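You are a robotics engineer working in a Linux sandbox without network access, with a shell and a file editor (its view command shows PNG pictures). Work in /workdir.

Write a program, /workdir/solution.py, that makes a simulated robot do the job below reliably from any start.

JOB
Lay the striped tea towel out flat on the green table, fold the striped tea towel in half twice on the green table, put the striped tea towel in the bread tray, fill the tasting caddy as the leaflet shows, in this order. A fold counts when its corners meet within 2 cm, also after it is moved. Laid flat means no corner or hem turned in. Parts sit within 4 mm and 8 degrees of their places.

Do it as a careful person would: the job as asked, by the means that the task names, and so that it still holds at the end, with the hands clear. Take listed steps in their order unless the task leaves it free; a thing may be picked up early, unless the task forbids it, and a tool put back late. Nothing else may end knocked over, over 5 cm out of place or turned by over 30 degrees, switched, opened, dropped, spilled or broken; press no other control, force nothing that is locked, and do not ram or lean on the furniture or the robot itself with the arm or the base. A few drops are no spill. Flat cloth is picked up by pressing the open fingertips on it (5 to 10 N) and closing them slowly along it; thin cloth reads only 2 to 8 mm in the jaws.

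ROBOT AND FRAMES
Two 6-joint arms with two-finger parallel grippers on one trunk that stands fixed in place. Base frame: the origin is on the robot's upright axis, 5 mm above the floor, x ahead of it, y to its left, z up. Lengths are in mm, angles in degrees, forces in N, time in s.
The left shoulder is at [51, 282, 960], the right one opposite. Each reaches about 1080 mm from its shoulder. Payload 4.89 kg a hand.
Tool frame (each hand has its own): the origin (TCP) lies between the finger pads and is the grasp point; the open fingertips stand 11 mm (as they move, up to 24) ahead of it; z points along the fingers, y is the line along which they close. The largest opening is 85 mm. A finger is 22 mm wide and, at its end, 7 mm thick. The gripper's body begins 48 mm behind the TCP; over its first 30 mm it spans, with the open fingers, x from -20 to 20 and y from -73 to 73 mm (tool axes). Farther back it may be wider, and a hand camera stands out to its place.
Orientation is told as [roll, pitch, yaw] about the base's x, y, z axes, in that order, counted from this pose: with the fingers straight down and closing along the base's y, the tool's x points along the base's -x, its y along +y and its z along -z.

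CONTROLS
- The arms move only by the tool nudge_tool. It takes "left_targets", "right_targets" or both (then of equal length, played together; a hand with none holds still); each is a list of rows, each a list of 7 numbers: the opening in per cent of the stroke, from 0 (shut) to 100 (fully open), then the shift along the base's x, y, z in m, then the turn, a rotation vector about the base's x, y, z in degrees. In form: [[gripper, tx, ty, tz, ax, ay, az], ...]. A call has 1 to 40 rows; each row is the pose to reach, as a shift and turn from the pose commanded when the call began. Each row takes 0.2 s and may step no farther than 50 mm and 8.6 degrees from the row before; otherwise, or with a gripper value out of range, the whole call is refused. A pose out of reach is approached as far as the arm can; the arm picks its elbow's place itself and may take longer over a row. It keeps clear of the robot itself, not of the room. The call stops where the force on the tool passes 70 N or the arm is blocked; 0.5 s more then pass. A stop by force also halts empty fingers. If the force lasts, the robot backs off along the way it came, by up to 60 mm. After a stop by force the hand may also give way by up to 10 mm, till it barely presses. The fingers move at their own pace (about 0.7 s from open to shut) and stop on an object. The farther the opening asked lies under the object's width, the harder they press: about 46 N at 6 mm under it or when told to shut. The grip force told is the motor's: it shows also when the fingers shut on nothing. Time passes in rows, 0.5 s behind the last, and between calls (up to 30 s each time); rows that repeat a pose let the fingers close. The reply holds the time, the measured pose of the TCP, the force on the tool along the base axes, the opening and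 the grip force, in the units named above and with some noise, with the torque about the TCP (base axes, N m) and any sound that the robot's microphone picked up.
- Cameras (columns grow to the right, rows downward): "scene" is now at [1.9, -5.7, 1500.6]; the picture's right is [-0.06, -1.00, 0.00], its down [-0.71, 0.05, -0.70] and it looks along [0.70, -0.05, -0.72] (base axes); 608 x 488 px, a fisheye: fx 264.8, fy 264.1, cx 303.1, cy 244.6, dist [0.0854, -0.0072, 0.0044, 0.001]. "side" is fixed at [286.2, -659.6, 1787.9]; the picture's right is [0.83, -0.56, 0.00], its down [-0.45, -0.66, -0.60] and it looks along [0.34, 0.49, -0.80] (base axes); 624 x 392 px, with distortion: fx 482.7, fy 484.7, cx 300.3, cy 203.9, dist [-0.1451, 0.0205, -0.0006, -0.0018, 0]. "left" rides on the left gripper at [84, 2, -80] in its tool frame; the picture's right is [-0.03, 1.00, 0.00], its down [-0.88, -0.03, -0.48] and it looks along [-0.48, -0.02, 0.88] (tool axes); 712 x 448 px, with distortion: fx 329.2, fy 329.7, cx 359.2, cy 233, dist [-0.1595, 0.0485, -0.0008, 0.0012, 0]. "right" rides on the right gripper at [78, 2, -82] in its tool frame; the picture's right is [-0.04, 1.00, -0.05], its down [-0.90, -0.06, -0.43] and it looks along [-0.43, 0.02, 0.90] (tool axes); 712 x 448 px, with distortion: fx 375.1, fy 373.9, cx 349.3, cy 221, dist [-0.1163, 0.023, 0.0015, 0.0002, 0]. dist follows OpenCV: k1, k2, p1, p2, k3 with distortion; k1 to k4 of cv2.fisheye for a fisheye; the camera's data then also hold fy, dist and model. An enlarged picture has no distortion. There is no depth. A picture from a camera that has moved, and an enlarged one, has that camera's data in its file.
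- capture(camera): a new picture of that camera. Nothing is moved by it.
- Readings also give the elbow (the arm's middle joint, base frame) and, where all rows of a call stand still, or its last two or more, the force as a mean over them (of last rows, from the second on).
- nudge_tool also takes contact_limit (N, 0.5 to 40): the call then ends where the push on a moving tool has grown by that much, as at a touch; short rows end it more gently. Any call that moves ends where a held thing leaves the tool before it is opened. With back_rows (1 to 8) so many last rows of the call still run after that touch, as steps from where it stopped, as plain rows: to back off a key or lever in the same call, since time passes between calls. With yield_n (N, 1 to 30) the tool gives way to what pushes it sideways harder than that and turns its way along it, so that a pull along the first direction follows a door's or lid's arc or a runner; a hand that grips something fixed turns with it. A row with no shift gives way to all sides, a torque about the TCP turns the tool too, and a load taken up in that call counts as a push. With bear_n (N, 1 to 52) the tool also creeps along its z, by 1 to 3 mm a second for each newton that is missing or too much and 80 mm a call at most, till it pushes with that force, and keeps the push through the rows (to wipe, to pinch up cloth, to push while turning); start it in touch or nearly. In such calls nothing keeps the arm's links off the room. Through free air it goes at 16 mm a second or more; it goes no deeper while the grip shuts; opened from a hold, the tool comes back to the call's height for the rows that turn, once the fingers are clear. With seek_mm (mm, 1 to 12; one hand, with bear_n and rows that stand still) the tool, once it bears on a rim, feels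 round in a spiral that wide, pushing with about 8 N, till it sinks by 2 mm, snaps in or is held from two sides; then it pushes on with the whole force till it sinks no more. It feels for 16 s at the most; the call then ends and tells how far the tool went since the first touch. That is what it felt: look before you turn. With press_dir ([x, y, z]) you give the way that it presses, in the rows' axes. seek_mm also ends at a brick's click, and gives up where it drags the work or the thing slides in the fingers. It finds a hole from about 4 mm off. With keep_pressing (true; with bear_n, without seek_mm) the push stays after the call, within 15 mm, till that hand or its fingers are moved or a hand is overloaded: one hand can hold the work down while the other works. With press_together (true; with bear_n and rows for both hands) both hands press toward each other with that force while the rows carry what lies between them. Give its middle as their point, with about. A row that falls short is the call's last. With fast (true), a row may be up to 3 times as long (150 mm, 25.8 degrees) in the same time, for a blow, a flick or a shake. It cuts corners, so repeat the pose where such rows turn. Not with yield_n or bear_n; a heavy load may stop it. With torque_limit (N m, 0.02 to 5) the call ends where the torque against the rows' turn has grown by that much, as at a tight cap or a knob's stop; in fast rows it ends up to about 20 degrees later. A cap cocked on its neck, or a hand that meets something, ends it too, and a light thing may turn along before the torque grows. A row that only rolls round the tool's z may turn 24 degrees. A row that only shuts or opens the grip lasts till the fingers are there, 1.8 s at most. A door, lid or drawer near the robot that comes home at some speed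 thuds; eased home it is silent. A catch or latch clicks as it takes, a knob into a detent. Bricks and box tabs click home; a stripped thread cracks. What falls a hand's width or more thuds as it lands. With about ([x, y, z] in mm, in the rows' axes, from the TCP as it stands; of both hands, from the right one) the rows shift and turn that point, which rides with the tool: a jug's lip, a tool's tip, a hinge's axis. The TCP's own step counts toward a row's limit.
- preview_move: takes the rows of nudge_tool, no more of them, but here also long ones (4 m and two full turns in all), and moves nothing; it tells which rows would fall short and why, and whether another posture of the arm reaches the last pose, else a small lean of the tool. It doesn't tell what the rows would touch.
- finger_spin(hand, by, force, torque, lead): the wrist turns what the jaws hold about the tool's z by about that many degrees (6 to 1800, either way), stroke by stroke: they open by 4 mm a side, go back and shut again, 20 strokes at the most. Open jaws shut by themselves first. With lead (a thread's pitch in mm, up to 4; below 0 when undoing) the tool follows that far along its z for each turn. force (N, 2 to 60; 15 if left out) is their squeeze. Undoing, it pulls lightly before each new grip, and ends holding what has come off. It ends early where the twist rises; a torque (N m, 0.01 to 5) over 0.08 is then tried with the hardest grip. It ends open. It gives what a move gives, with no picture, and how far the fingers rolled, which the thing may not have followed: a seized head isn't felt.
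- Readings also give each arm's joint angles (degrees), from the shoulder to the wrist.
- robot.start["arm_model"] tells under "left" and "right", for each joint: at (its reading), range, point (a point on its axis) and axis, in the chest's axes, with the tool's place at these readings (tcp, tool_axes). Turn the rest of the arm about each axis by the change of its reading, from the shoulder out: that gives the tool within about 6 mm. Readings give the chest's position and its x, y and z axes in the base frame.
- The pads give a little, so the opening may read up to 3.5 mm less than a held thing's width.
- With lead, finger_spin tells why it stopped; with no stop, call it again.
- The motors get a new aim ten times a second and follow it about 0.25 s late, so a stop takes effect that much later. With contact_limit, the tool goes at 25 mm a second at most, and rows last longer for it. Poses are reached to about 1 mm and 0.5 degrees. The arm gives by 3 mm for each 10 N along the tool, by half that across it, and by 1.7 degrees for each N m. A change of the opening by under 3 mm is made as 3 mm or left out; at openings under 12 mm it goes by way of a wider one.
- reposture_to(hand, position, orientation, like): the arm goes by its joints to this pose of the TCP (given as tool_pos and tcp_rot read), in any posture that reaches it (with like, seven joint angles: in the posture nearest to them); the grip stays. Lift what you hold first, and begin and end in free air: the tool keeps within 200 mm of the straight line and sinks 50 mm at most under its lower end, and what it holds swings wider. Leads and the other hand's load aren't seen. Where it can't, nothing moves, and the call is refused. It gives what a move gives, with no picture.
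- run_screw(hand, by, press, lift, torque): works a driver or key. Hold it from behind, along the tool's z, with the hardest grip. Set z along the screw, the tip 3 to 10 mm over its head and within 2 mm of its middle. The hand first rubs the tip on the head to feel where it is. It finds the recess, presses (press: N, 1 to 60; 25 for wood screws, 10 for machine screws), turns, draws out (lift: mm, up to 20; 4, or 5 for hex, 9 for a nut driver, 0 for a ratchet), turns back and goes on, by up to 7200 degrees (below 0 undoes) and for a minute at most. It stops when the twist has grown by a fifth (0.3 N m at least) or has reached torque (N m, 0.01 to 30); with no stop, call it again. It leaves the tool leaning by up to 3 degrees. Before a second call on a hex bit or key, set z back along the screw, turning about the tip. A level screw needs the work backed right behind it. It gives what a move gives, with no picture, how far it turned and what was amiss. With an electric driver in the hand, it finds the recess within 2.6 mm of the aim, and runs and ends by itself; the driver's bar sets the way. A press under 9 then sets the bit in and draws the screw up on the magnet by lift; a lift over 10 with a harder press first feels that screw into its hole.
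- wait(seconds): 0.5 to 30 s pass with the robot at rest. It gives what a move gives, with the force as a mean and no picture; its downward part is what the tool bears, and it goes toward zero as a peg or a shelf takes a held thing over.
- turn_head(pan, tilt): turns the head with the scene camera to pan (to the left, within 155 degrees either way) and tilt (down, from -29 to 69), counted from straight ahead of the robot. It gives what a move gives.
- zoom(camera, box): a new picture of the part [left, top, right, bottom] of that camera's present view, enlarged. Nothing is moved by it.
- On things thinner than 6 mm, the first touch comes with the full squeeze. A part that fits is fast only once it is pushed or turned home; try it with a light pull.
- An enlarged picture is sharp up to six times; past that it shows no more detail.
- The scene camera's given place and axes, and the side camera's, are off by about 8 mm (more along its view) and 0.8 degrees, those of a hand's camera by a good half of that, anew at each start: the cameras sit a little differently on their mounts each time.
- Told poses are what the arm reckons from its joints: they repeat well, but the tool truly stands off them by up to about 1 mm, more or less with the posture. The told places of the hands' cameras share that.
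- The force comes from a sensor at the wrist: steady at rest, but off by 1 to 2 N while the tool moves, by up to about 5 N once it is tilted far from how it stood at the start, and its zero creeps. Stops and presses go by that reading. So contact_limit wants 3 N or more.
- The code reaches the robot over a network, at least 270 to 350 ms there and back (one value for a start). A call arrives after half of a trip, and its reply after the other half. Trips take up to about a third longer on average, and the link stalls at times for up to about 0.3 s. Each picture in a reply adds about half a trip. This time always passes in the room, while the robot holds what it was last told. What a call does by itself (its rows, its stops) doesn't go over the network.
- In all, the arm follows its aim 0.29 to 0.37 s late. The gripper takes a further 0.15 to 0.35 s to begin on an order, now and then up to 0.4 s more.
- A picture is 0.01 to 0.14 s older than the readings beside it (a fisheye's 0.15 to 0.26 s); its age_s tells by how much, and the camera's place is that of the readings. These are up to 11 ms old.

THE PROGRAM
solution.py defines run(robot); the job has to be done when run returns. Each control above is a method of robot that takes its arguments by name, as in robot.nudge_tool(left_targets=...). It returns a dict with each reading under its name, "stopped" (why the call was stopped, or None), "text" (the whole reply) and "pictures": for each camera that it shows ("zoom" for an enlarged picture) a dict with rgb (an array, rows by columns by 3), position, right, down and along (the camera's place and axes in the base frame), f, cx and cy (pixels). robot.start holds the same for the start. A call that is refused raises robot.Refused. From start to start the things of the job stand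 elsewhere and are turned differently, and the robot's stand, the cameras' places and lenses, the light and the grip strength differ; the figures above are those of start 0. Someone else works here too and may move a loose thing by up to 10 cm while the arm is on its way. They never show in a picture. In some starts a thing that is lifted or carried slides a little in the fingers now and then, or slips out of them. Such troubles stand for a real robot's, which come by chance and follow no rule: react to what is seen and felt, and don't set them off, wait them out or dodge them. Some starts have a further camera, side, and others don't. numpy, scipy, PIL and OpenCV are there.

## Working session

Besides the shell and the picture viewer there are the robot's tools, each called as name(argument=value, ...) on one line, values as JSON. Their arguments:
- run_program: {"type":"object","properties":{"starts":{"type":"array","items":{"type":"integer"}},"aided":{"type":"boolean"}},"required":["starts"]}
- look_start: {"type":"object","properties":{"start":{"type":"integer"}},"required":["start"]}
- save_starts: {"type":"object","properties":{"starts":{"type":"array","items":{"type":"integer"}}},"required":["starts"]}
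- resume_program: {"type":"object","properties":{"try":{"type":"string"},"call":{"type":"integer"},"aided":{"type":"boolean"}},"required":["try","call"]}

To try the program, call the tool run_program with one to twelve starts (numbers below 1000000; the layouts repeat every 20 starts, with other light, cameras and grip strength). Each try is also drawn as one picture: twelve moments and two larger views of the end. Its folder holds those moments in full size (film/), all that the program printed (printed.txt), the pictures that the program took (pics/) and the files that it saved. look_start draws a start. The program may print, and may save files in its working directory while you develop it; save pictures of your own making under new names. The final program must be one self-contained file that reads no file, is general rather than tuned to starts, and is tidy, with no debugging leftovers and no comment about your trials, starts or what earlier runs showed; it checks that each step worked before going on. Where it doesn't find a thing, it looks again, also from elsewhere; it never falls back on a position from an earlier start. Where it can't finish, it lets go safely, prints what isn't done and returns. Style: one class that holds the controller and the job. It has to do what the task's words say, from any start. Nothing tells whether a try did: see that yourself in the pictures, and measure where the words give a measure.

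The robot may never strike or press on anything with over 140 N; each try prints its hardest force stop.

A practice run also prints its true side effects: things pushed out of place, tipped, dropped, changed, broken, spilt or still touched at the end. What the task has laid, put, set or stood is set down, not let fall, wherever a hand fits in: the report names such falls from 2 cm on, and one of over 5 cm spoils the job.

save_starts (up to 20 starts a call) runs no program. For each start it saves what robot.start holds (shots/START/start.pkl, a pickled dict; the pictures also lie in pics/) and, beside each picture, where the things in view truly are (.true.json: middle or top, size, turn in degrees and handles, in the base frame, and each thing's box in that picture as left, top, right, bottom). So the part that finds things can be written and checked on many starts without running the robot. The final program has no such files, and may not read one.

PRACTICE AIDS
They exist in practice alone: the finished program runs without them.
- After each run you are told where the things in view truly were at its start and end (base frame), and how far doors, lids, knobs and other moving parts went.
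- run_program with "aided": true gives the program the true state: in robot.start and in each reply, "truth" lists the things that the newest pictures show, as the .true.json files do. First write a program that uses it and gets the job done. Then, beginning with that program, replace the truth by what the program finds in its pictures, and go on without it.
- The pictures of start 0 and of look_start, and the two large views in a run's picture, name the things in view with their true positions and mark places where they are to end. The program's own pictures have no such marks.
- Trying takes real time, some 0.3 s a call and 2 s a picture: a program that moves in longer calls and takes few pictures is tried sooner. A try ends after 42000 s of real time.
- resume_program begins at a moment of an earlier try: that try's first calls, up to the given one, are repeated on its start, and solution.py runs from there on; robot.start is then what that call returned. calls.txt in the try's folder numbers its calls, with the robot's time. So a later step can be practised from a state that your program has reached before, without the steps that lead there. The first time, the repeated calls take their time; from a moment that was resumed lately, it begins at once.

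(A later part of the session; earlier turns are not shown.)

```bash
cd /workdir && cat src/s_fold.py dj.py dev.py e.py story.py s.sh m.py
```

```text
    # ------------------------------------------------------------ folding

    def halve(self, towel, corners, layers):
        """Lift the towel by its middle line, so that the halves hang together, and draw them onto the table."""
        crease = unit(corners[0] + corners[3] - corners[1] - corners[2])
        holds = self.plan_pinch([(hem_point(towel, corners.mean(axis=0), way) - 22 * way, bearing(-way))
                                 for way in (crease, -crease)], strict=3)
        if not holds:
            return
        self.hover(holds)
        if self.bare_cells([self.look("left")], cloth_points(towel, 8)[None, ::20], NAP)[0].mean() > 0.05:
            return
        lacking = holds
        for attempt in range(3):
            self.pinch(lacking, PINCH + 10 * (layers - 1) + 5 * attempt)
            self.debug("pinched", [self.gap(hand) for hand in HANDS])
            lacking = {hand: holds[hand] for hand in holds if not self.has_cloth(hand) or self.gap(hand) < 1.8 * layers - 0.9}
            if not lacking:
                break
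        left, right = holds["left"][:2], holds["right"][:2]
        middle, spin = (left + right) / 2, wrap(self.ahead + 90 - bearing(left - right))
        hang, before, back = dist(corners[0], corners[3]) / 2, self.spot(-45, self.bed), -heading(self.ahead)
        up = [(middle + share * (before - middle), hang + 50, share * spin, 0 * back) for share in np.linspace(0, 1, 5)]
        down = [(self.spot(depth, self.bed), height, spin, lean * back)
                for depth, height, lean in ((40, 45, 16), (hang, 22, 40), (hang + 30, 4, 40))]
        if (len(self.holders()) == 2 and self.carry_line(holds, up[0], speed=80, settle=1) and self.debug("up") is None
                and self.carry_line(holds, *up[1:], (before, 70, spin, 0 * back), speed=110, settle=2)
                and self.carry_line(holds, *down, speed=90, settle=1)):
            self.let_go(HANDS, 22.0)
        self.put_down()

    def fold(self, towel, layers):
        """Halve the towel's longer side; tell how it lies then and by how much its outline is too large for that."""
        for _ in range(3):
            corners, area = np.roll(self.corners_of(towel), layers - 1, axis=0), towel["mask"].sum()
            self.halve(towel, corners, layers)
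            towel = self.see_towel(130.0)
            if towel["mask"].sum() < 0.85 * area:
                break
        excess = side_lengths(self.corners_of(towel)) - side_lengths(corners).mean(axis=1, keepdims=True) * [[0.5], [1]]
        self.debug("folded", excess.ravel(), side_lengths(corners).ravel())
        return towel, max(2 * abs(excess[0]).max(), abs(excess[1, 0]))

    # ------------------------------------------------------------ into the tray

    def take_packet(self, towel):
        """Turn the folded towel's open short side to the robot, slide it over the edge and grip all its layers."""
        corners = self.corners_of(towel)
        long = bearing(corners[3] + corners[0] - corners[2] - corners[1])
        self.slide(corners.mean(axis=0), long, self.spot(125, self.bed), wrap(self.ahead - long))
        for _ in range(3):
            corners = self.corners_of(self.haul_in(self.see_towel(130.0)))
            middle, long = corners.mean(axis=0), bearing(corners[3] + corners[2] - corners[0] - corners[1])
            length = side_lengths(corners)[0].mean()
            self.slide(middle, long, self.spot(length / 2 - OVERHANG - 2, self.bed), wrap(self.ahead - long))
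            if self.take_overhang({"left": self.bed}):
                return length
            self.let_go(["left"])
        raise Trouble("the folded towel could not be gripped")

    def put_in_tray(self, towel):
        """Let the folded towel hang beyond the tray and draw it in over the far rim; tell whether it lies inside."""
        length = self.take_packet(towel)
        self.debug("taken")
        holds, hang, ahead = {"left": self.hold("left")}, length - 22, heading(self.ahead)
        start = holds["left"][:2]
        self.carry_line(holds, (start + 60 * ahead, 100, 0, EDGE_LEAN * ahead),
                        (start + 100 * ahead, hang + 60, 0, 25 * ahead), speed=80, settle=1)
        for last in (False, True):
            middle, angle, room, _ = self.tray
            spin = wrap(angle - self.ahead, 180)
            way = heading(self.ahead + spin)
            rim = middle + (room / 2 - 5) * way
            self.carry_line(holds, (rim + 45 * way, hang + 60, spin, 25 * way), speed=100, settle=2)
            if last or not self.things_moved([self.look("left")]):
                break
            self.travel({"right": self.vantage("right", self.spot(200, self.bed + 90), self.ahead + 90, 400, 8, 32)})
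            self.tray = find_tray(self.look("right"), self.floor, middle - 330, middle + 330) or self.tray
            self.travel({"right": self.rest("right")})
        self.carry_line(holds, (rim + 45 * way, hang + 4, spin, 25 * way), speed=100, settle=1)
        self.debug("hang")
        end = min(room - 46, (room + length) / 2 - 15)
        self.carry_line(holds, *[(rim - inside * way, height, spin, EDGE_LEAN * way) for inside, height in
                                 ((0.25 * hang, 0.8 * hang), (0.7 * hang, 0.35 * hang + 10), (end, 22))], speed=70, settle=1)
        self.let_go(["left"], 18.0)
        return self.lies_in_tray(towel["mask"].sum())

    def lies_in_tray(self, area):
        """Whether white cloth of about this area shows inside the tray's rim, and none on it."""
        middle = self.tray[0]
        self.swing("left", self.vantage("left", middle, self.outward("left", middle), 400, 12, 12), settle=1)
        view = self.look("left")
        image, seen = sample(view, at(self.cells, self.floor + TRAY_HEIGHT))
        tint = shades(image) - view["table"]
        white = seen & ~is_wood(tint) & ~is_table(tint)
        tray = self.covers(*self.tray)
        inside, outside = (CELL ** 2 * white[part].sum() for part in (tray, grow(tray, 20 / CELL) & ~tray & self.top))
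        self.debug("tray", inside / area, outside / area)
        return inside > 0.45 * area and outside < 0.1 * area

    # ------------------------------------------------------------ the caddy

    def see_caddy(self):
        """Look down on the caddy, note where it and the parts stand, and tell the view."""
        for yaw, height in ((0, 310), (40, 340), (-40, 360), (70, 380)):
            middle = self.caddy[:2]
            self.swing("right", self.vantage("right", middle, self.outward("right", middle) + yaw, height, 10), settle=2)
            view = self.look("right")
            fit, clarity = fit_caddy(view, self.floor, self.caddy)
            self.debug("caddy", fit - self.caddy, clarity)
            if clarity < 0.45 or dist(fit[:2], middle) > 3:
                fit = next(iter(self.caddies([view], middle - 230, middle + 230)), None)
            if fit is not None:
                self.caddy = fit
                self.note_parts([view], middle - 260, middle + 260)
                for part in self.parts:
                    if part["foot"]:
                        part["place"] = centre_part(view, part, self.floor, self.scale)
                return view
        raise Trouble("the caddy was not found")

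    def fill_caddy(self):
        """Stand the pots in the row away from the labels, then each jar by the label of its colour."""
        view = self.see_caddy()
        (*_, facing, _), kinds = read_labels(view, self.floor, self.caddy)
        for _ in range(18):
            sockets = placed(SOCKETS * self.caddy[3], self.caddy[:2], facing + wrap(self.caddy[2] - facing, 180))
            loose, empty = self.parts, []
            for kind, socket in zip(kinds, sockets):
                others = [part for part in loose if part["kind"] != kind or dist(part["place"], socket) > 3.5]
                if len(others) == len(loose):
                    empty.append((kind, socket))
                loose = others
            self.debug("fill", kinds, [min(dist(p["place"], s) for s in sockets) for p in self.parts])
            if not empty:
                return
            kind, socket = empty[0]
            part = min((p for p in loose if p["kind"] == kind), key=lambda p: dist(p["place"], socket), default=None)
            if part is None or not self.carry_part(part, socket, SOCKET_FLOOR * self.scale):
                self.see_things()
            self.see_caddy()
        raise Trouble("not all the parts sit in the caddy")

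    # ------------------------------------------------------------ the job

    def stow_towel(self):
        """Lay the towel flat, fold it twice and put it in the tray, beginning again where a step fails."""
        for tolerance in (26, 30, 36):
            self.done = 0
            towel = self.lay_flat()
            self.done = 1
            for layers in (1, 2):
                towel, error = self.fold(towel, layers)
                if error > tolerance:
                    break
            else:
                self.done = 2
                if self.put_in_tray(towel):
                    self.done = 3
                    return
        raise Trouble("the towel does not come to lie as it should")

    def withdraw(self):
        """Set down what is held and take both hands clear."""
        self.put_down()
        for hand in HANDS:
            if self.holds_part(hand):
                self.move({hand: [(self.aim[hand][0] - 150 * UP, None, None)]}, speed=25, contact_limit=5)
                self.release_part(hand)
        self.travel({hand: self.rest(hand) for hand in HANDS})

    def work(self):
        """Do the whole job, or say what is left of it."""
        try:
            self.survey()
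            self.make_room()
            self.stow_towel()
            self.fill_caddy()
        except (Trouble, self.robot.Refused) as trouble:
            print(f"Stopped, since {trouble}. Not done: {'; '.join(STEPS[self.done:])}.")
        finally:
            self.withdraw()


def run(robot):
    TeaTable(robot).work()
"""dev subclass with logging"""
from core import *
from dev import *
def towel_img(j,t,C=None):
    P=grid(t['low'],t['low']+660); S=[sample(v,at(P,j.floor+NAP)) for v in t['views']]
    w=np.array([s[1]+1e-3 for s in S])[...,None]; im=((np.array([s[0] for s in S])*w).sum(0)/w.sum(0)).astype(np.uint8)
    im=np.ascontiguousarray(im)
    for p in outline(t['mask']).astype(int)[::3]: im[p[1],p[0]]=(255,255,0)
    for c in t['tips']:
        if c['likeness']>.25:
            q=(c['point']-t['low']).astype(int); cv2.line(im,tuple(q),tuple((q+30*heading(c['short'])).astype(int)),(255,0,255),1)
            cv2.putText(im,f"{c['likeness']*100:.0f}",tuple((q+22*unit(c['point']-c['spot'])+[-14,5]).astype(int)),0,.45,(0,0,0),1)
    if C is not None:
        for k,p in enumerate(C):
            q=(p[:2]-t['low']).astype(int); cv2.circle(im,tuple(q),3,(0,0,255),-1); cv2.putText(im,str(k),tuple(q+4),0,.45,(0,0,255),1)
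    return im[110:550,50:560]
class J(TeaTable):
    nsee=0; ndbg=0; film=('taut','over','hang','up','taken')
    def C(s): return np.array(s.robot.thing('towel')[0]['own_corners']) if s.robot.truth and s.robot.thing('towel') else None
    def read_towel(s,*a,**k):
        t=super().read_towel(*a,**k); s.nsee+=1
        kind='top' if len(a[0])>1 else 'one' if a[0][0]['origin'][2]>s.floor+330 else 'close'
        cv2.imwrite(f'see{s.nsee:02d}_{kind}.png',towel_img(s,t,s.C())[...,::-1])
        pickle.dump(({'views':t['views']},s.C()),open(f'see{s.nsee:02d}.pkl','wb')); save(s,f'see{s.nsee:02d}')
        s.robot.log('TC',kind,tc(s) if s.C() is not None else None,s.C() is not None and [s.robot.thing('towel')[0][k] for k in('lies_open','top_z')])
        return t
    limit=3600
    def see_towel(s,*a):
        if time.time()-s.robot.t0>s.limit and s.done==0: raise Trouble('dev time limit')
        return super().see_towel(*a)
    def debug(s,name,*a):
        s.robot.log('DBG',name,short(a))
        if name not in s.film: return
        s.nsee+=1
        if not hasattr(s,'sv'): s.sv=make_view(s.robot.capture(camera='scene')['pictures']['scene']); s.sv['rgb']=s.sv['rgb'][:1,:1]
        m=np.mean([s.pose(h)[0] for h in s.holders() or HANDS],0)
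        p=project(s.sv,at(m,(m[2]+s.floor)/2)); b=(np.r_[p-75,p+75]).astype(int).tolist()
        cv2.imwrite(f'see{s.nsee:02d}_{name}.png',s.robot.zoom(camera='scene',box=b)['pictures']['zoom']['rgb'][...,::-1])
        if s.C() is not None: s.robot.log('TC',name,tc(s))
trace(TeaTable,'spot_part','carry_part','survey','pinch','take_tip','fetch_corner','trail','unfurl','lay_out','take_overhang','shift_tray','see_things','is_spread','put_in_tray','fill_caddy','slide','rub')

def resume(robot,run,name,call,cls=None):
    r=Rec(robot); j=(cls or J)(r); keep={k:getattr(j,k) for k in('state','aim','opening')}
    restore(j,run,name,False); j.__dict__.update(keep); r.n+=call; j.nsee=0
    j.opening={h:0.0 if j.gap(h)<10 else j.gap(h) for h in HANDS}
    return r,j

def variant():
    for k in range(20):
        try: os.mkdir(f'/workdir/var/{k}'); print('variant',k); return k
        except FileExistsError: pass
def tc(j):
    C=j.C(); return np.c_[j.on_table(C),C[:,2]-j.floor].round().astype(int).tolist()

def whole(robot):
    r=Rec(robot); j=J(r)
    try: j.work()
    finally: r.log('END done',j.done); save(j,'end')
"""development helpers: recorder, loader"""
import pickle,glob,json,time,os,sys,cv2,numpy as np
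def load_core():
    ns={}
    for f in sorted(glob.glob('/workdir/src/*.py')): pass
    src=''.join(open(f).read() for f in sorted(glob.glob('/workdir/src/*.py')))
    open('/workdir/core.py','w').write(src)
class Rec:
    def __init__(s,robot):
        s._r=robot; s.start=dict(robot.start); s.Refused=robot.Refused; s.n=0; s.t0=time.time()
        if 'arm_model' not in s.start: s.start['arm_model']=pickle.load(open('/workdir/shots/0/start.pkl','rb'))['arm_model']
        s.truth=s.start.get('truth'); s.f=open('log.txt','a'); s.npic=0
        if 'left_tool_pos' not in s.start: s.start.update(robot.wait(seconds=0.5)); s.n+=1
        if not all(h in s.start.get('pictures',{}) for h in ('left','right')):
            s.start['pictures']={h:robot.capture(camera=h)['pictures'][h] for h in ('left','right')}; s.n+=2
    def log(s,*a):
        with np.printoptions(precision=1,suppress=True,linewidth=200): print(*a,file=s.f,flush=True)
    def thing(s,name): return [t for t in s.truth if name in t['name']]
    def __getattr__(s,name):
        def call(**kw):
            t=time.time(); r=getattr(s._r,name)(**kw); s.n+=1
            if r.get('truth'): s.truth=r['truth']
            m=f"#{s.n} {name} t={r.get('clock')} real={time.time()-s.t0:.0f}"
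            if name=='nudge_tool':
                for h in ('left','right'):
                    if h+'_targets' in kw: m+=f" {h[0].upper()}[{len(kw[h+'_targets'])}] {r[h+'_tool_pos']} {[round(x) for x in r[h+'_tcp_rot']]} F{r[h+'_wrist_force']} g{r[h+'_finger_gap']}"
                m+=' '+str({k:v for k,v in kw.items() if 'targets' not in k} or '')
                if r['stopped']: m+=' STOP '+r['stopped'][:90]
                extra=[l for l in r['text'].split('\n') if not l.startswith(('left_','right_','clock','chest','head','left joints','right joints')) and l.strip() and l not in (r['stopped'] or '')]
                if extra and not r['stopped']: m+=' TXT '+' | '.join(extra)[:200]
            elif name in('capture','zoom'):
                m+=f" {kw['camera']} pic{s.npic}"; s.npic+=1
                if r.get('truth') and s.thing('towel'): T=s.thing('towel')[0]; m+=f" TRUE {np.array(T['own_corners']).astype(int).tolist()} open {T['lies_open']} top {T['top_z']}"
            s.log(m)
            with open('replies.pkl','ab') as f: pickle.dump((name,kw,{**r,'pictures':{c:{**p,'rgb':cv2.imencode('.png',p['rgb'],[cv2.IMWRITE_PNG_COMPRESSION,1])[1]} for c,p in r.get('pictures',{}).items()}}),f)
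            return r
        return call
def pics(run):
    out=[]
    for f in sorted(glob.glob(run+'/pics/*.png'),key=lambda f:int(os.path.basename(f).split('_')[0])):
        if os.path.basename(f).startswith('000'): continue
        out.append(f)
    return out
def pic(f):
    p=json.load(open(f[:-4]+'.json')); p['rgb']=cv2.imread(f)[...,::-1].copy(); return p
def replies(run):
    out=[]
    with open(run+'/replies.pkl','rb') as f:
        while True:
            try: out.append(pickle.load(f))
            except EOFError: return out
def sheet(name,ims,cols,rgb=True):
    H=max(i.shape[0] for i in ims); W=max(i.shape[1] for i in ims)
    ims=[np.dstack([i]*3) if i.ndim==2 else i for i in ims]
    ims=[np.pad(i,((0,H-i.shape[0]+2),(0,W-i.shape[1]+2),(0,0))) for i in ims]
    ims+=[ims[0]*0]*(-len(ims)%cols)
    im=np.vstack([np.hstack(ims[i:i+cols]) for i in range(0,len(ims),cols)]).astype(np.uint8)
    cv2.imwrite(name,im[...,::-1] if rgb else im)
def label(im,t,p=(4,16)):
    im=np.ascontiguousarray(im); cv2.putText(im,str(t),p,0,.55,(255,0,255),2); return im
def offline(cls=None):
    import core,types
    st=pickle.load(open('/workdir/shots/0/start.pkl','rb'))
    return (cls or core.TeaTable)(types.SimpleNamespace(start=st,log=lambda *a:None))
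def sub(f,a,b,n=1):
    p=glob.glob(f'/workdir/src/{f}*.py')[0]; s=open(p).read(); assert s.count(a)>=1 and (n==0 or s.count(a)==n),(f,a,s.count(a)); open(p,'w').write(s.replace(a,b)); load_core()
def redef(f,code):
    """replace (or append) the functions given in code in src file f"""
    import re
    p=glob.glob(f'/workdir/src/{f}*.py')[0]; s=open(p).read()
    ind=re.search(r'^( *)def ',code,re.M).group(1)
    for part in re.split(rf'^(?={ind}def )',code,flags=re.M):
        if not part.strip(): continue
        name=re.match(r' *def (\w+)',part).group(1); part=part.rstrip('\n')+'\n'
        m=re.search(rf'^{ind}def {name}\(.*\n(?:\n*{ind}    .*\n)*',s,re.M)
        s=s[:m.start()]+part+s[m.end():] if m else s+('\n' if ind else '\n\n')+part
    open(p,'w').write(s); load_core()
def undef(f,*names):
    import re
    p=glob.glob(f'/workdir/src/{f}*.py')[0]; s=open(p).read()
    for name in names:
        m=re.search(rf'(?<=\n)\n+^( {{0,4}})def {name}\(.*\n(?:\n*\1    .*\n)*',s,re.M); s=s[:m.start()]+s[m.end():]
    open(p,'w').write(s); load_core()

def decode(r): return {**r,'pictures':{c:{**p,'rgb':cv2.imdecode(p['rgb'],1)} for c,p in r['pictures'].items()}}
def save(j,name):
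    pickle.dump({**{k:v for k,v in j.__dict__.items() if k!='robot' and not callable(v)},'ncall':j.robot.n},open(f'state_{name}.pkl','wb')); j.robot.log('STATE',name,'call',j.robot.n)
def restore(j,run,name,live=True):
    d=pickle.load(open(f'/workdir/runs/{run}/state_{name}.pkl','rb'))
    if live: j.robot.n+=d['ncall']
    j.__dict__.update(d); return j
def startno(): return int(os.getcwd().split('start')[-1].split('_')[0])
def trace(cls,*names):
    for n in names:
        def w(self,*a,_f=getattr(cls,n),_n=n,**k):
            t=time.process_time(); r=_f(self,*a,**k); self.robot.log('>>',_n,short(a),'=',short(r),f'cpu {time.process_time()-t:.1f}'); return r
        setattr(cls,n,w)
def short(x):
    if isinstance(x,dict): return {k:short(v) for k,v in x.items() if k not in('rgb',)} if 'rgb' not in x else 'view'
    if isinstance(x,(list,tuple)): return [short(v) for v in x]
    if isinstance(x,np.ndarray): return np.round(x.astype(float),1).tolist() if x.size<9 else 'arr'
    if isinstance(x,(float,np.floating)): return round(float(x),2)
    if isinstance(x,(np.bool_,np.integer)): return x.item()
    return x
if __name__=='__main__': load_core()
from dev import *
redef('c_','''
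def colour_name(tint):
    """The kind of part whose top has this tint; the caddy's wood is darker in red than the lids."""
    angle, strength = hue(tint)
    glow = tint[0] + tint[1]
    if strength < 0.2:
        return "pot" if tint[1] > 0.08 else None
    if 36 < angle < 110:
        return "purple"
    if -30 < angle < 36 and (strength > 1.1 or strength > 0.5 and glow > 0.05):
        return "red"
    return "orange" if -100 < angle <= -30 and glow > 0.27 else None
''')
sub('c_','''    lightness, _, blueness = label_shades(caddy).T
    order = max(itertools.permutations(JARS), key=lambda o: lightness[o.index("orange")] + blueness[o.index("purple")])''','''    light, red, blue = label_shades(caddy).T
    order = max(itertools.permutations(JARS), key=lambda o: light[o.index("orange")] + (blue - red)[o.index("purple")])''')
sub('c_','''def find_caddy(view, floor, low, high):
    """Middle, direction of the rows and scale of the caddy's grid of sockets, or None."""''','''def find_caddies(view, floor, low, high):
    """Middle, direction of the rows and scale of whatever looks like the caddy's sockets, the clearest first."""''')
sub('c_','''    fit, clarity = max(fits, key=lambda f: f[1], default=(None, 0))
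    return fit if clarity > 0.5 else None''','''    return [fit for fit, clarity in sorted(fits, key=lambda f: -f[1]) if clarity > 0.45]''')
sub('n_','''        caddies = [c for c in (find_caddy(view, self.floor, low, high) for view in views)
                   if c is not None and not self.leaflet[self.cell_of(c[:2])]]
''','''        caddies = self.caddies(views, low, high)
''')
sub('n_','''    def note_things(''','''    def caddies(self, views, low, high):
        """Where some views show the caddy, leaving out its pictures on the leaflet."""
        return [fit for view in views for fit in find_caddies(view, self.floor, low, high)
                if self.top[self.cell_of(fit[:2])] and not self.leaflet[self.cell_of(fit[:2])]]

    def note_things(''')
sub('s_','fit = find_caddy(view, self.floor, middle - 230, middle + 230)','fit = next(iter(self.caddies([view], middle - 230, middle + 230)), None)')
redef('n_','''
    def is_gone(self, part, views):
        """Whether the views show the table where a part's foot and its top should be."""
        return all(self.bare_cells(views, part["place"] + radius * self.scale * ring(24)[None], height)[0].mean() > 0.8
                   for radius, height in ((9, 0.0), (15.5, PART_HEIGHT[part["kind"]] * self.scale)))
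''')
#!/usr/bin/env python3
import sys,glob,re
for d in sorted(glob.glob('runs/'+sys.argv[1]+'*')):
    out=[]
    for l in open(d+'/log.txt'):
        if l.startswith('STATE see'): out.append('['+l.split()[1][3:]+']')
        elif l.startswith('DBG'):
            if l.split()[1]!='spread?' or float(re.findall(r'-?\d+\.?\d*',l)[0])>330 and float(re.findall(r'-?\d+\.?\d*',l)[2])>230: out.append(l.split()[1]+':'+'/'.join(x if abs(float(x))<10 else str(round(float(x))) for x in re.findall(r'-?\d+\.?\d*',l)[:1 if 'taut' in l else 8]))
        elif l.startswith('>>') and l.split()[1] not in('plan_carry','spot_part','survey','is_spread'):
            r=l.rsplit('= ',1)[1].split()[0]
            if (r!='True' or l.split()[1] in('trail','shift_tray','put_in_tray')) and (l.split()[1],r)!=('shift_tray','False'): out.append(l.split()[1]+{'None':'','True':'','False':'=F'}.get(r,'='+r.split('.')[0]))
        elif 'TXT' in l: out.append(l.split()[0]+' '+l.split('TXT')[1][:70])
        elif 'STOP' in l and 'contact_limit' not in l: out.append(l.split()[0]+' '+l.split('STOP')[1].strip()[:60])
        if l.startswith('#'): last=l.split()[3]
    s=' '.join(out); s=re.sub(r'(\[\d+\] )+(\[\d+\])',r'\2',s)
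    print(d[5:],last,s,'\n')
#!/bin/bash
# s.sh run [cols] [height]: log extract + montage
rm -f v/*.png; for r in $1; do grep -h "^TC\|HOLDS\|TXT\|STOP\|^NOTE" runs/${r}*/log.txt | cut -c1-230; done
python3 m.py v/a.png ${2:-4} ${3:-360} $(for r in $1; do ls runs/${r}*/see*.png; done)
#!/usr/bin/env python3
# montage: m.py out cols height files...
import sys,cv2,numpy as np
out,cols,H=sys.argv[1],int(sys.argv[2]),int(sys.argv[3])
ims=[]
for f in sys.argv[4:]:
    im=cv2.imread(f); 
    if im is None: continue
    im=cv2.resize(im,(int(im.shape[1]*H/im.shape[0]),H),interpolation=cv2.INTER_AREA if H<im.shape[0] else cv2.INTER_CUBIC)
    p=f.split('/'); cv2.putText(im,(p[1][:14]+' ' if p[0]=='runs' else '')+p[-1][:-4],(3,13),0,.45,(255,0,255),1); ims.append(im)
rows=[np.hstack(ims[i:i+cols]) for i in range(0,len(ims),cols)]
W=max(r.shape[1] for r in rows)
cv2.imwrite(out,np.vstack([np.pad(r,((0,0),(0,W-r.shape[1]),(0,0))) for r in rows]))
```

```bash
cd /workdir && cat src/n_survey.py src/p_parts.py; ls runs; nproc; free -g
```

```text
    # ------------------------------------------------------------ the table

    def tinted(self, view):
        """Add the table's shade, as this picture renders it, to a view."""
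        image, seen = sample(view, at(self.cells[::3, ::3], self.floor))
        seen &= self.top[::3, ::3] & (image.max(axis=-1) > 45)
        return {**view, "table": table_shade(image[seen] if seen.sum() > 20 else view["rgb"])}

    def find_table(self, view):
        """The green top as a mask over the map's cells, and its near edge, from a view of all of it."""
        image, seen = sample(view, at(self.cells, self.floor))
        image = cv2.GaussianBlur(image, (0, 0), 1.5)
        shade = shades(image)
        seen = shrink(seen, 4) & (shade[..., 2] < np.median(shade[seen][:, 2]) + 0.05)
        tint = shade - table_shade(image[seen])
        pieces = blobs(shrink(seen & (np.hypot(tint[..., 1], tint[..., 2]) < 0.065) & (tint[..., 0] > -0.35), 3), 9000)
        if not pieces:
            return False
        box = cv2.boxPoints(cv2.minAreaRect(np.vstack([outline(grow(piece, 3)) for piece in pieces])))
        self.top = cv2.fillConvexPoly(np.zeros(seen.shape, np.uint8), box.astype(np.int32), 1) > 0
        corners = self.cells[0, 0] + CELL * box
        right, left = sorted(sorted(corners, key=lambda p: p[0])[:2], key=lambda p: p[1])
        self.edge, self.ahead, self.breadth = (left + right) / 2, bearing(left - right) - 90, dist(left, right)
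        return self.breadth > 500

    def spot(self, depth, left):
        """The point that lies so far behind the table's near edge and to the left of its middle."""
        return placed([depth, left], self.edge, self.ahead)

    def on_table(self, points):
        """The inverse of spot."""
        return placed(np.asarray(points)[..., :2] - self.edge, 0.0, -self.ahead)

    def cell_of(self, points):
        """Index of the map's cells at some points."""
        index = np.rint((np.asarray(points)[..., :2] - self.cells[0, 0]) / CELL).astype(int)
        index = np.clip(index, 0, np.array(self.top.shape[::-1]) - 1)
        return index[..., 1], index[..., 0]

    def vantage(self, hand, target, yaw, height, back=0.0, off=12.0):
        """A waypoint whose camera, at a height, sees a target so many degrees off the vertical."""
        while True:
            axes = attitude(yaw, -back, yaw)
            camera = at(target - height * np.tan(np.radians(off)) * heading(yaw), self.floor + height)
            position = camera - axes @ self.arm[hand]["camera"] + 12 * UP
            if self.slack(hand, position, axes) > 8:
                return position, axes, 85.0
            if abs(wrap(yaw - self.outward(hand, target))) < 50 and back > -20:
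                back, off = back - 3, off + 2
            else:
                target = target - 10 * heading(self.outward(hand, target))

    def survey(self):
        """Find the table, calibrate the hands' cameras over it and map what stands on it."""
        self.travel({hand: self.rest(hand) for hand in HANDS})
        for pan, tilt in ((0, 42), (8, 36), (-8, 48)):
            self.robot.turn_head(pan=pan, tilt=tilt)
            if self.find_table(self.look("scene", at([(520, 700), (520, -640), (1300, 0)], self.floor))):
                break
        else:
            raise Trouble("the green table was not found")
        side = self.breadth / 2
        tour = [((200, 150, 0, 400, 5), (200, 150 - side, 0, 400, 5)),
                ((270, 60, -90, 380, 5), (270, 100 - side, 90, 360, 0)),
                ((300, 180, -45, 300, -10), (130, 160 - side, 20, 300, 0)),
                ((280, side - 190, 70, 400, 5), (280, 170 - side, -80, 360, 0)),
                ((370, 170, 0, 340, 8), (390, 160 - side, 0, 320, 8)),
                ((270, side - 180, -90, 400, 8), (270, 260 - side, 80, 360, 5))]
        shots, stances = [], []
        for stop in tour:
            self.travel({hand: self.vantage(hand, self.spot(depth, left), self.ahead + yaw, height, back)
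                         for hand, (depth, left, yaw, height, back) in zip(HANDS, stop)}, settle=2)
            shots += [(hand, self.robot.capture(camera=hand)["pictures"][hand]) for hand in HANDS]
            stances += [self.stance()] * 2
        mounts, marks = calibrate(shots, self.floor)
        if len(marks) < 50:
            raise Trouble("the cameras show too little to be calibrated")
        self.mount.update(mounts)
        self.floor = np.percentile(marks[:, 2], 4) - 0.5
        self.map_table([self.tinted(self.unmasked(*shot, stance)) for shot, stance in zip(shots, stances)])

    def bare_cells(self, views, points, height=0.0):
        """Where any of the views sees the bare table, and where any of them sees at all."""
        bare, covered = np.zeros((2, *points.shape[:2]), bool)
        for view in views:
            image, seen = sample(view, at(points, self.floor + height), cv2.GaussianBlur(view["rgb"], (0, 0), 0.7))
            bare |= seen & is_table(shades(image) - view["table"])
            covered |= seen
        return bare, covered

    def map_table(self, views):
        """Fix the table's edges, the leaflet, the tray, the caddy and the parts from calibrated views."""
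        over = [view for view in views if self.on_table(view["origin"])[0] > 70]
        bare = blobs(grow(shrink(self.bare_cells(over, self.cells)[0] & grow(self.top, 25), 3), 3))[0]
        depth, left = self.on_table(self.cells[bare]).T
        strips = np.arange(left.min() + 30, left.max() - 30, 20)
        front = [self.spot(depth[abs(left - s) < 10].min(), s) for s in strips]
        dx, dy, *point = cv2.fitLine(np.float32(front), cv2.DIST_L1, 0, 0.01, 0.001)[:, 0].astype(float)
        self.edge, self.ahead = np.array(point), wrap(bearing([dx, dy]) - 90, 180)
        depth, left = self.on_table(self.cells[bare]).T
        far, (right_end, left_end) = np.percentile(depth, 99.8), np.percentile(left, [0.2, 99.8])
        self.edge, self.breadth = self.spot(0, (left_end + right_end) / 2), left_end - right_end
        depth, left = np.moveaxis(self.on_table(self.cells), -1, 0)
        self.top = (depth > 0) & (depth < far) & (abs(left) < self.breadth / 2)
        self.map_leaflet(self.top & ~self.bare_cells(views, self.cells)[0], depth > far - 60)
        self.touch_table(bare)
        if not self.note_things(views):
            self.see_things()

    def caddies(self, views, low, high):
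        """Where some views show the caddy, leaving out its pictures on the leaflet."""
        return [fit for view in views for fit in find_caddies(view, self.floor, low, high)
                if self.top[self.cell_of(fit[:2])] and not self.leaflet[self.cell_of(fit[:2])]]

    def note_things(self, views):
        """Note where the views show the caddy, the tray and the parts; tell whether all of them are known."""
        low, high = self.cells[self.top].min(axis=0) - 60, self.cells[self.top].max(axis=0) + 60
        caddies = self.caddies(views, low, high)
        trays = [t for t in (find_tray(view, self.floor, low, high) for view in views) if t is not None]
        if not caddies or not trays:
            return False
        if self.caddy is None:
            self.scale = float(np.median([caddy[3] for caddy in caddies]))
        self.caddy = min(caddies, key=lambda c: sum(dist(c[:2], other[:2]) for other in caddies))
        self.tray = min(trays, key=lambda t: sum(dist(t[0], other[0]) for other in trays))
        self.note_parts(views, low, high)
        return len(self.parts) == len(SOCKETS)

    def see_things(self):
        """Look at both ends of the table, from as many sides as it takes to find all the things again."""
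        views, side = [], self.breadth / 2
        for depth, yaw, height in ((260, 85, 400), (230, 0, 400), (370, 60, 360), (130, 30, 360), (280, -80, 360)):
            self.travel({hand: self.vantage(hand, self.spot(depth, SIDE[hand] * (side - 150)),
                                            self.ahead - SIDE[hand] * yaw, height, 8, 10) for hand in HANDS}, settle=2)
            views += [self.look(hand) for hand in HANDS]
            if len(views) > 2 and self.note_things(views):
                return
        if self.caddy is None:
            raise Trouble("the caddy or the tray was not found")

    def things_moved(self, views):
        """Whether the views show bare table where the tray, the caddy or a part is thought to stand."""
        bare = self.bare_cells(views, self.cells)[0]
        return (any(bare[shrink(ground, 3)].mean() > 0.04 for ground in (self.covers(*self.tray), self.under_caddy()))
                or any(self.is_gone(part, views) for part in self.parts))

    def is_gone(self, part, views):
        """Whether the views show the table where a part's foot and its top should be."""
        return all(self.bare_cells(views, part["place"] + radius * self.scale * ring(24)[None], height)[0].mean() > 0.8
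                   for radius, height in ((9, 0.0), (15.5, PART_HEIGHT[part["kind"]] * self.scale)))

    def map_leaflet(self, taken, rear):
        """The height of the leaflet, which leans back from its foot at the rear of the table."""
        self.leaflet = np.zeros(taken.shape)
        for piece in blobs(shrink(taken | ~self.top, 16) & self.top, 1500):
            if (piece & rear).sum() > 1000:
                depth, left = self.on_table(self.cells[grow(piece, 16) & self.top]).T
                strips = np.arange(left.min() + 40, left.max() - 40, 10)
                foot = np.float32([(s, depth[abs(left - s) < 5].min()) for s in strips])
                dx, dy, x, y = cv2.fitLine(foot, cv2.DIST_L1, 0, 0.01, 0.001)[:, 0]
                span = left.min() - 15, left.max() + 15
                depth, left = np.moveaxis(self.on_table(self.cells), -1, 0)
                behind = depth - y - (left - x) * dy / dx
                self.leaflet = np.clip(12 + 2.2 * behind, 0, 320) * (behind > 0) * (left > span[0]) * (left < span[1])
                return

    def touch_table(self, bare):
        """Feel the table's height with shut fingers, at a bare place."""
        room = ndimage.distance_transform_edt(bare & self.top)
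        room[np.linalg.norm(self.cells - self.arm["left"]["base"][:2], axis=-1) > 860] = 0
        place = self.cells[np.unravel_index(room.argmax(), room.shape)]
        self.travel({"left": self.fingertips(place, 12, attitude(), 0.0), "right": self.rest("right")}, settle=2)
        idle = self.force("left")[2]
        if not self.move({"left": [self.fingertips(place, -10, attitude(), 0.0)]}, speed=8, contact_limit=4):
            self.floor = self.pose("left")[0][2] - tip_reach(0) + 0.05 * (self.force("left")[2] - idle)
        self.travel({"left": self.rest("left")})

    def sightings(self, views, low, high):
        """The parts that some views show standing on the green table, the clearest first."""
        groups = []
        for view in views:
            for kind, place, clarity in find_parts(view, self.floor, low, high, self.scale):
                if self.top[self.cell_of(place)] and not self.leaflet[self.cell_of(place)]:
                    group = next((g for g in groups if g[0][0] == kind and dist(g[0][1], place) < 8), None)
                    if group is None:
                        groups.append([(kind, place, clarity)])
                    else:
                        group.append((kind, place, clarity))
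        parts = []
        for group in sorted(groups, key=lambda g: -sum(clarity ** 6 for _, _, clarity in g)):
            place = np.median([place for _, place, _ in group], axis=0)
            if max(clarity for _, _, clarity in group) > 0.8 and all(dist(place, p["place"]) > 33 for p in parts):
                parts.append({"kind": group[0][0], "place": place, "foot": 0.0})
        return parts

    def note_parts(self, views, low, high):
        """Bring the list of parts up to date with what the views show."""
        seen = self.sightings(views, low, high)
        for old in self.parts:
            if not self.is_gone(old, views) and all(dist(old["place"], part["place"]) > 30 for part in seen):
                seen.append(old)
        self.parts = [part for kind in PART_HEIGHT
                      for part in [p for p in seen if p["kind"] == kind][:3 if kind == "pot" else 1]]
        for part in self.parts:
            part["foot"] = SOCKET_FLOOR * self.scale * self.under_caddy()[self.cell_of(part["place"])]

    def covers(self, middle, angle, length, width):
        """The map's cells under a rectangle."""
        return np.all(abs(placed(self.cells - middle, 0.0, -angle)) < [length / 2, width / 2], axis=-1)

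    def relief(self, parts, tray=True):
        """Heights of what stands on the table; the neighbouring tables count as full."""
        depth, left = np.moveaxis(self.on_table(self.cells), -1, 0)
        beside = abs(left) - self.breadth / 2
        heights = np.maximum(self.leaflet, (beside > 15) * np.where(depth > 190, 170.0, 33.0 * (depth > 0)))
        if tray:
            heights[self.covers(*self.tray)] = TRAY_HEIGHT + 4
            heights[shrink(self.covers(*self.tray), 13 / CELL)] = TRAY_FLOOR
        heights[self.under_caddy()] = 25
        for part in parts:
            heights[np.linalg.norm(self.cells - part["place"], axis=-1) < 18.5 * self.scale] = 54 + part["foot"]
        return heights

    def room_map(self, heights):
        """For each of the LEVELS, the distance from each cell to anything that reaches above that level."""
        return np.array([CELL * cv2.distanceTransform((heights <= level).astype(np.uint8), cv2.DIST_L2, 5)
                         .clip(0, 400) for level in LEVELS])

    def clearance(self, room, balls):
        """The least sideways distance from some balls to what stands around them."""
        bottom = balls[:, 2] - 0.75 * balls[:, 3] - self.floor
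        level = np.clip(np.searchsorted(LEVELS, bottom) - 1, 0, len(LEVELS) - 1)
        return float((room[(level, *self.cell_of(balls))] - balls[:, 3]).min())

    def under_caddy(self):
        return self.covers(self.caddy[:2], self.caddy[2], 177 * self.scale, 130 * self.scale)

    # ------------------------------------------------------------ jars and pots

    def part_grip(self, part, foot, axes, opening, lift=0.0, place=None):
        """The waypoint at which the pads lie on the upper half of a part."""
        place = part["place"] if place is None else place
        pads = at(place, self.floor + foot + lift + PART_HEIGHT[part["kind"]] * self.scale - 10)
        return pads - 10 * axes[:, 2], axes, opening

    def plan_carry(self, part, goal, foot, extra=0.0):
        """The hand and its axes for taking a part and for setting it down upright, with room at both ends."""
        room = self.room_map(np.maximum(self.relief([p for p in self.parts if p is not part]), extra))
        width, plans = 36 * self.scale, []
        for hand, lean in itertools.product(("right", "left"), (0, 10, -10, 18, -18, 25, -25, -32, -38)):
            ends = []
            for place, level, opening, wish in ((part["place"], part["foot"], width + 14, 12),
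                                                (goal, foot, width + 8, 7)):
                choices = [(-1e3, None)]
                for spin in range(-150, 151, 10) if lean >= 0 else (*range(110, 171, 10), *range(-170, -109, 10)):
                    yaw = self.outward(hand, place) + SIDE[hand] * 9 + spin
                    grip = self.part_grip(part, level, attitude(yaw, lean, yaw), opening, place=place)
                    if min(self.slack(hand, grip[0] + lift * UP, grip[1]) for lift in (0, 90)) > 6:
                        free = self.clearance(room, self.balls(hand, *grip))
                        choices.append((min(free - wish, 0) - 0.02 * abs(spin), grip[1]))
                ends.append(max(choices, key=lambda choice: choice[0]))
            plans.append((ends[0][0] + ends[1][0] - 0.15 * abs(lean), hand, ends[0][1], ends[1][1]))
            if plans[-1][0] > -3:
                break
        merit, *plan = max(plans, key=lambda p: p[0])
        if merit < -100:
            raise Trouble(f"the {part['kind']} part is out of reach")
        return plan

    def spot_part(self, hand, part, reach):
        """Look for a part within some reach of its place and note where it stands; tell how far that is off."""
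        old = part["place"]
        view = self.look(hand)
        others = [p["place"] for p in self.parts if p is not part]
        found = [p["place"] for p in self.sightings([view], old - reach - 45, old + reach + 45)
                 if p["kind"] == part["kind"] and all(dist(p["place"], other) > 25 for other in others)]
        if not found:
            return None
        part["place"] = centre_part(view, {**part, "place": found[0]}, self.floor, self.scale)
        return dist(old, part["place"])

    def swing(self, hand, goal, height=130.0, **options):
        """Travel with one hand, turning the wrist the way that keeps it within its range; the other hand rests."""
        if dist(self.aim[OTHER[hand]][0], self.rest(OTHER[hand])[0]) > 20:
            self.travel({OTHER[hand]: self.rest(OTHER[hand])})
        return self.travel({hand: goal}, height, **options)

    def take_part(self, part, goal, foot, extra):
        """Find a part anew, grip it and lift it; tell the hand and its axes for setting it down, or None."""
        for yaw, height in ((0, 270), (50, 340), (-50, 380)):
            hand = "right" if self.on_table(part["place"])[1] < 100 else "left"
            self.swing(hand, self.vantage(hand, part["place"], self.outward(hand, part["place"]) + yaw, height, 5),
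                       settle=1)
            if self.spot_part(hand, part, 130) is not None:
                break
        else:
            return None
        width = 36 * self.scale
        hand, axes, end_axes = self.plan_carry(part, goal, foot, extra)
        level = part["foot"]
        if not self.swing(hand, self.part_grip(part, level, axes, width + 14, 42), settle=1):
            return None
        shift = self.spot_part(hand, part, 15)
        if shift is None or shift > 8:
            return None
        grip = self.part_grip(part, level, axes, width + 14)
        if self.move({hand: [self.part_grip(part, level, axes, width + 14, 30), grip]}, speed=50, contact_limit=6):
            self.move({hand: [(None, None, width - 7)]}, settle=2)
            if abs(self.gap(hand) - width) < 4.5 and self.state[hand + "_gripper_force"] > 5:
                return hand, end_axes
            self.move({hand: [(None, None, width + 14)]})
        self.move({hand: [(grip[0] + 70 * UP, None, None)]})
        return None

    def holds_part(self, hand):
        return self.gap(hand) > 36 * self.scale - 5 > self.opening[hand]

    def release_part(self, hand):
        self.move({hand: [(None, None, 36 * self.scale + 8)]}, settle=1)
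        self.move({hand: [(self.aim[hand][0] + 60 * UP, None, None)]}, speed=120)

    def set_down(self, hand, part, place, foot, axes, heights):
        """Carry a held part to a place, over what stands on the way, and lower it; tell whether it stands there."""
        way = np.linspace(self.aim[hand][0][:2], place, 40)
        lift = np.clip(heights[self.cell_of(way)].max() + 14, 42, 85) - foot
        over, near, seat, deep = (self.part_grip(part, foot, axes, None, up, place) for up in (lift, foot + 8, 0, -14))
        if not self.swing(hand, over, over[0][2] - self.floor, speed=140, settle=1) or not self.holds_part(hand):
            return False
        if foot and self.bare_cells([self.look(hand)], self.cells)[0][shrink(self.under_caddy(), 3)].mean() > 0.06:
            return False
        self.move({hand: [near]}, speed=60)
        self.move({hand: [deep]}, speed=15, contact_limit=5)
        self.debug("touch", self.pose(hand)[0][2] - seat[0][2])
        if foot and self.pose(hand)[0][2] > seat[0][2] + 6:
            self.move({hand: [(None, None, None)]}, settle=2, bear_n=8, seek_mm=5, press_dir=[0, 0, -1])
        return self.holds_part(hand) and abs(self.pose(hand)[0][2] - seat[0][2]) < (6 if foot else 12)

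    def carry_part(self, part, goal, foot=0.0, extra=0.0):
        """Move a part to a place on the table, or into a socket whose floor is at foot; tell whether it got there."""
        taken = self.take_part(part, goal, foot, extra)
        if taken is None:
            return False
        hand, axes = taken
        home = part["place"], part["foot"], self.aim[hand][1]
        heights = cv2.dilate(np.maximum(self.relief([p for p in self.parts if p is not part]), extra), disc(48 / CELL))
        there = self.set_down(hand, part, goal, foot, axes, heights)
        if there:
            part.update(place=np.array(goal), foot=foot)
        elif self.holds_part(hand) and not self.set_down(hand, part, *home, heights):
            self.move({hand: [(self.aim[hand][0] - 90 * UP, None, None)]}, speed=20, contact_limit=5)
        self.release_part(hand)
        return there
002_start0
003_start0
004_start12
004_start14
004_start15
005_start21
005_start24
005_start25
005_start26
005_start27
005_start28
005_start29
005_start31
005_start34
005_start35
005_start37
005_start38
006_start10
006_start13
006_start19
007_start27
007_start28
007_start38
008_start0
008_start10
008_start12
008_start27
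008_start28
008_start38
009_start0
009_start10
009_start12
009_start27
009_start28
009_start38
010_start38
011_start38
012_start38
013_start38
014_start38
015_start38
016_start38
017_start38
018_start38
019_start38
020_start38
021_start38
022_start38
023_start38
024_start38
025_start38
026_start38
027_start38
028_start38
029_start38
030_start38
031_start38
032_start38
033_start38
034_start38
035_start38
036_start38
037_start38
038_start38
039_start40
039_start41
039_start42
039_start43
039_start44
039_start47
2
               total        used        free      shared  buff/cache   available
Mem:               3           0           3           0           0           3
Swap:              0           0           0
```

```bash
cd /workdir && python3 story.py 039 | cut -c1-900; ls runs/039_start42/*.png | wc -l; python3 m.py v/a.png 6 260 $(ls runs/039_start42/see*.png | head -30)
```

```text
039_start40 real=3740 [01] touch:0.46 touch:0.02 see_things [04] trail [06] fetch_corner=320 trail [08] fetch_corner=265 trail [10] fetch_corner=370 trail [12] fetch_corner=344 trail [14] fetch_corner=294 trail [16] fetch_corner=301 trail [18] fetch_corner=257 trail [20] fetch_corner=402 taut:362 unfurl [23] trail [25] fetch_corner=344 trail [27] fetch_corner=369 trail [29] fetch_corner=362 trail [31] fetch_corner=376 trail [33] fetch_corner=392 taut:362 [36] take_tip=F [37] fetch_corner=312 taut:255 trail [40] fetch_corner=345 trail [42] fetch_corner=271 unfurl 

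039_start41 real=3756 [01] touch:0.11 touch:-0.34 see_things [04] trail [06] fetch_corner=183 trail [08] fetch_corner=304 trail [10] fetch_corner=337 trail [12] fetch_corner=343 trail [14] fetch_corner=376 trail [16] fetch_corner=294 trail [18] fetch_corner=293 trail [20] fetch_corner=254 unfurl [22] trail [24] fetch_corner=325 trail [26] fetch_corner=365 trail [28] fetch_corner=274 trail [30] fetch_corner=364 trail [32] fetch_corner=394 taut:362 [35] fetch_corner=256 taut:214 unfurl 

039_start42 real=3061 [01] touch:0.48 touch:0.33 see_things [04] trail [06] fetch_corner=349 trail [08] fetch_corner=294 trail [10] fetch_corner=403 taut:362 [13] fetch_corner=311 taut:249 unfurl [15] spread?:445/272/236/56/-27/17/0.66/191 [16] trail [18] fetch_corner=362 trail [20] fetch_corner=379 trail [22] fetch_corner=272 trail [24] fetch_corner=371 trail [26] fetch_corner=230 trail [28] fetch_corner=363 trail [30] fetch_corner=347 trail [32] fetch_corner=392 #235 stopped in row 5 (right hand): the held thing left the tool; unfurl [34] trail 

039_start43 real=3704 [01] touch:0.25 #47 stopped in row 8 (right hand): the held thing left the tool; carry_part=F see_things [02] carry_part=F see_things [05] trail [07] fetch_corner=360 trail [09] pinch=F [10] fetch_corner=343 trail [12] fetch_corner=337 trail [14] take_tip=F [15] fetch_corner=315 trail [17] fetch_corner=295 trail [19] fetch_corner=258 trail [21] fetch_corner=374 trail [23] fetch_corner=315 unfurl [25] trail [27] fetch_corner=198 trail [29] fetch_corner=301 trail [31] fetch_corner=327 trail [33] fetch_corner=308 trail [35] fetch_corner=335 #272 stopped in row 11 (right hand): the held thing left the tool trail=F unfurl [37] trail 

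039_start44 real=403 [01] touch:-0.23 touch:0.17 see_things [04] trail 

039_start47 real=2268 shift_tray see_things [01] touch:0.06 touch:0.16 touch:0.46 see_things [04] trail [06] fetch_corner=339 trail [08] fetch_corner=378 trail [10] fetch_corner=294 trail [12] fetch_corner=348 trail [14] pinch=F [15] fetch_corner=380 trail [17] fetch_corner=309 trail [19] fetch_corner=344 trail [21] fetch_corner=348 unfurl [23] trail 

35
```

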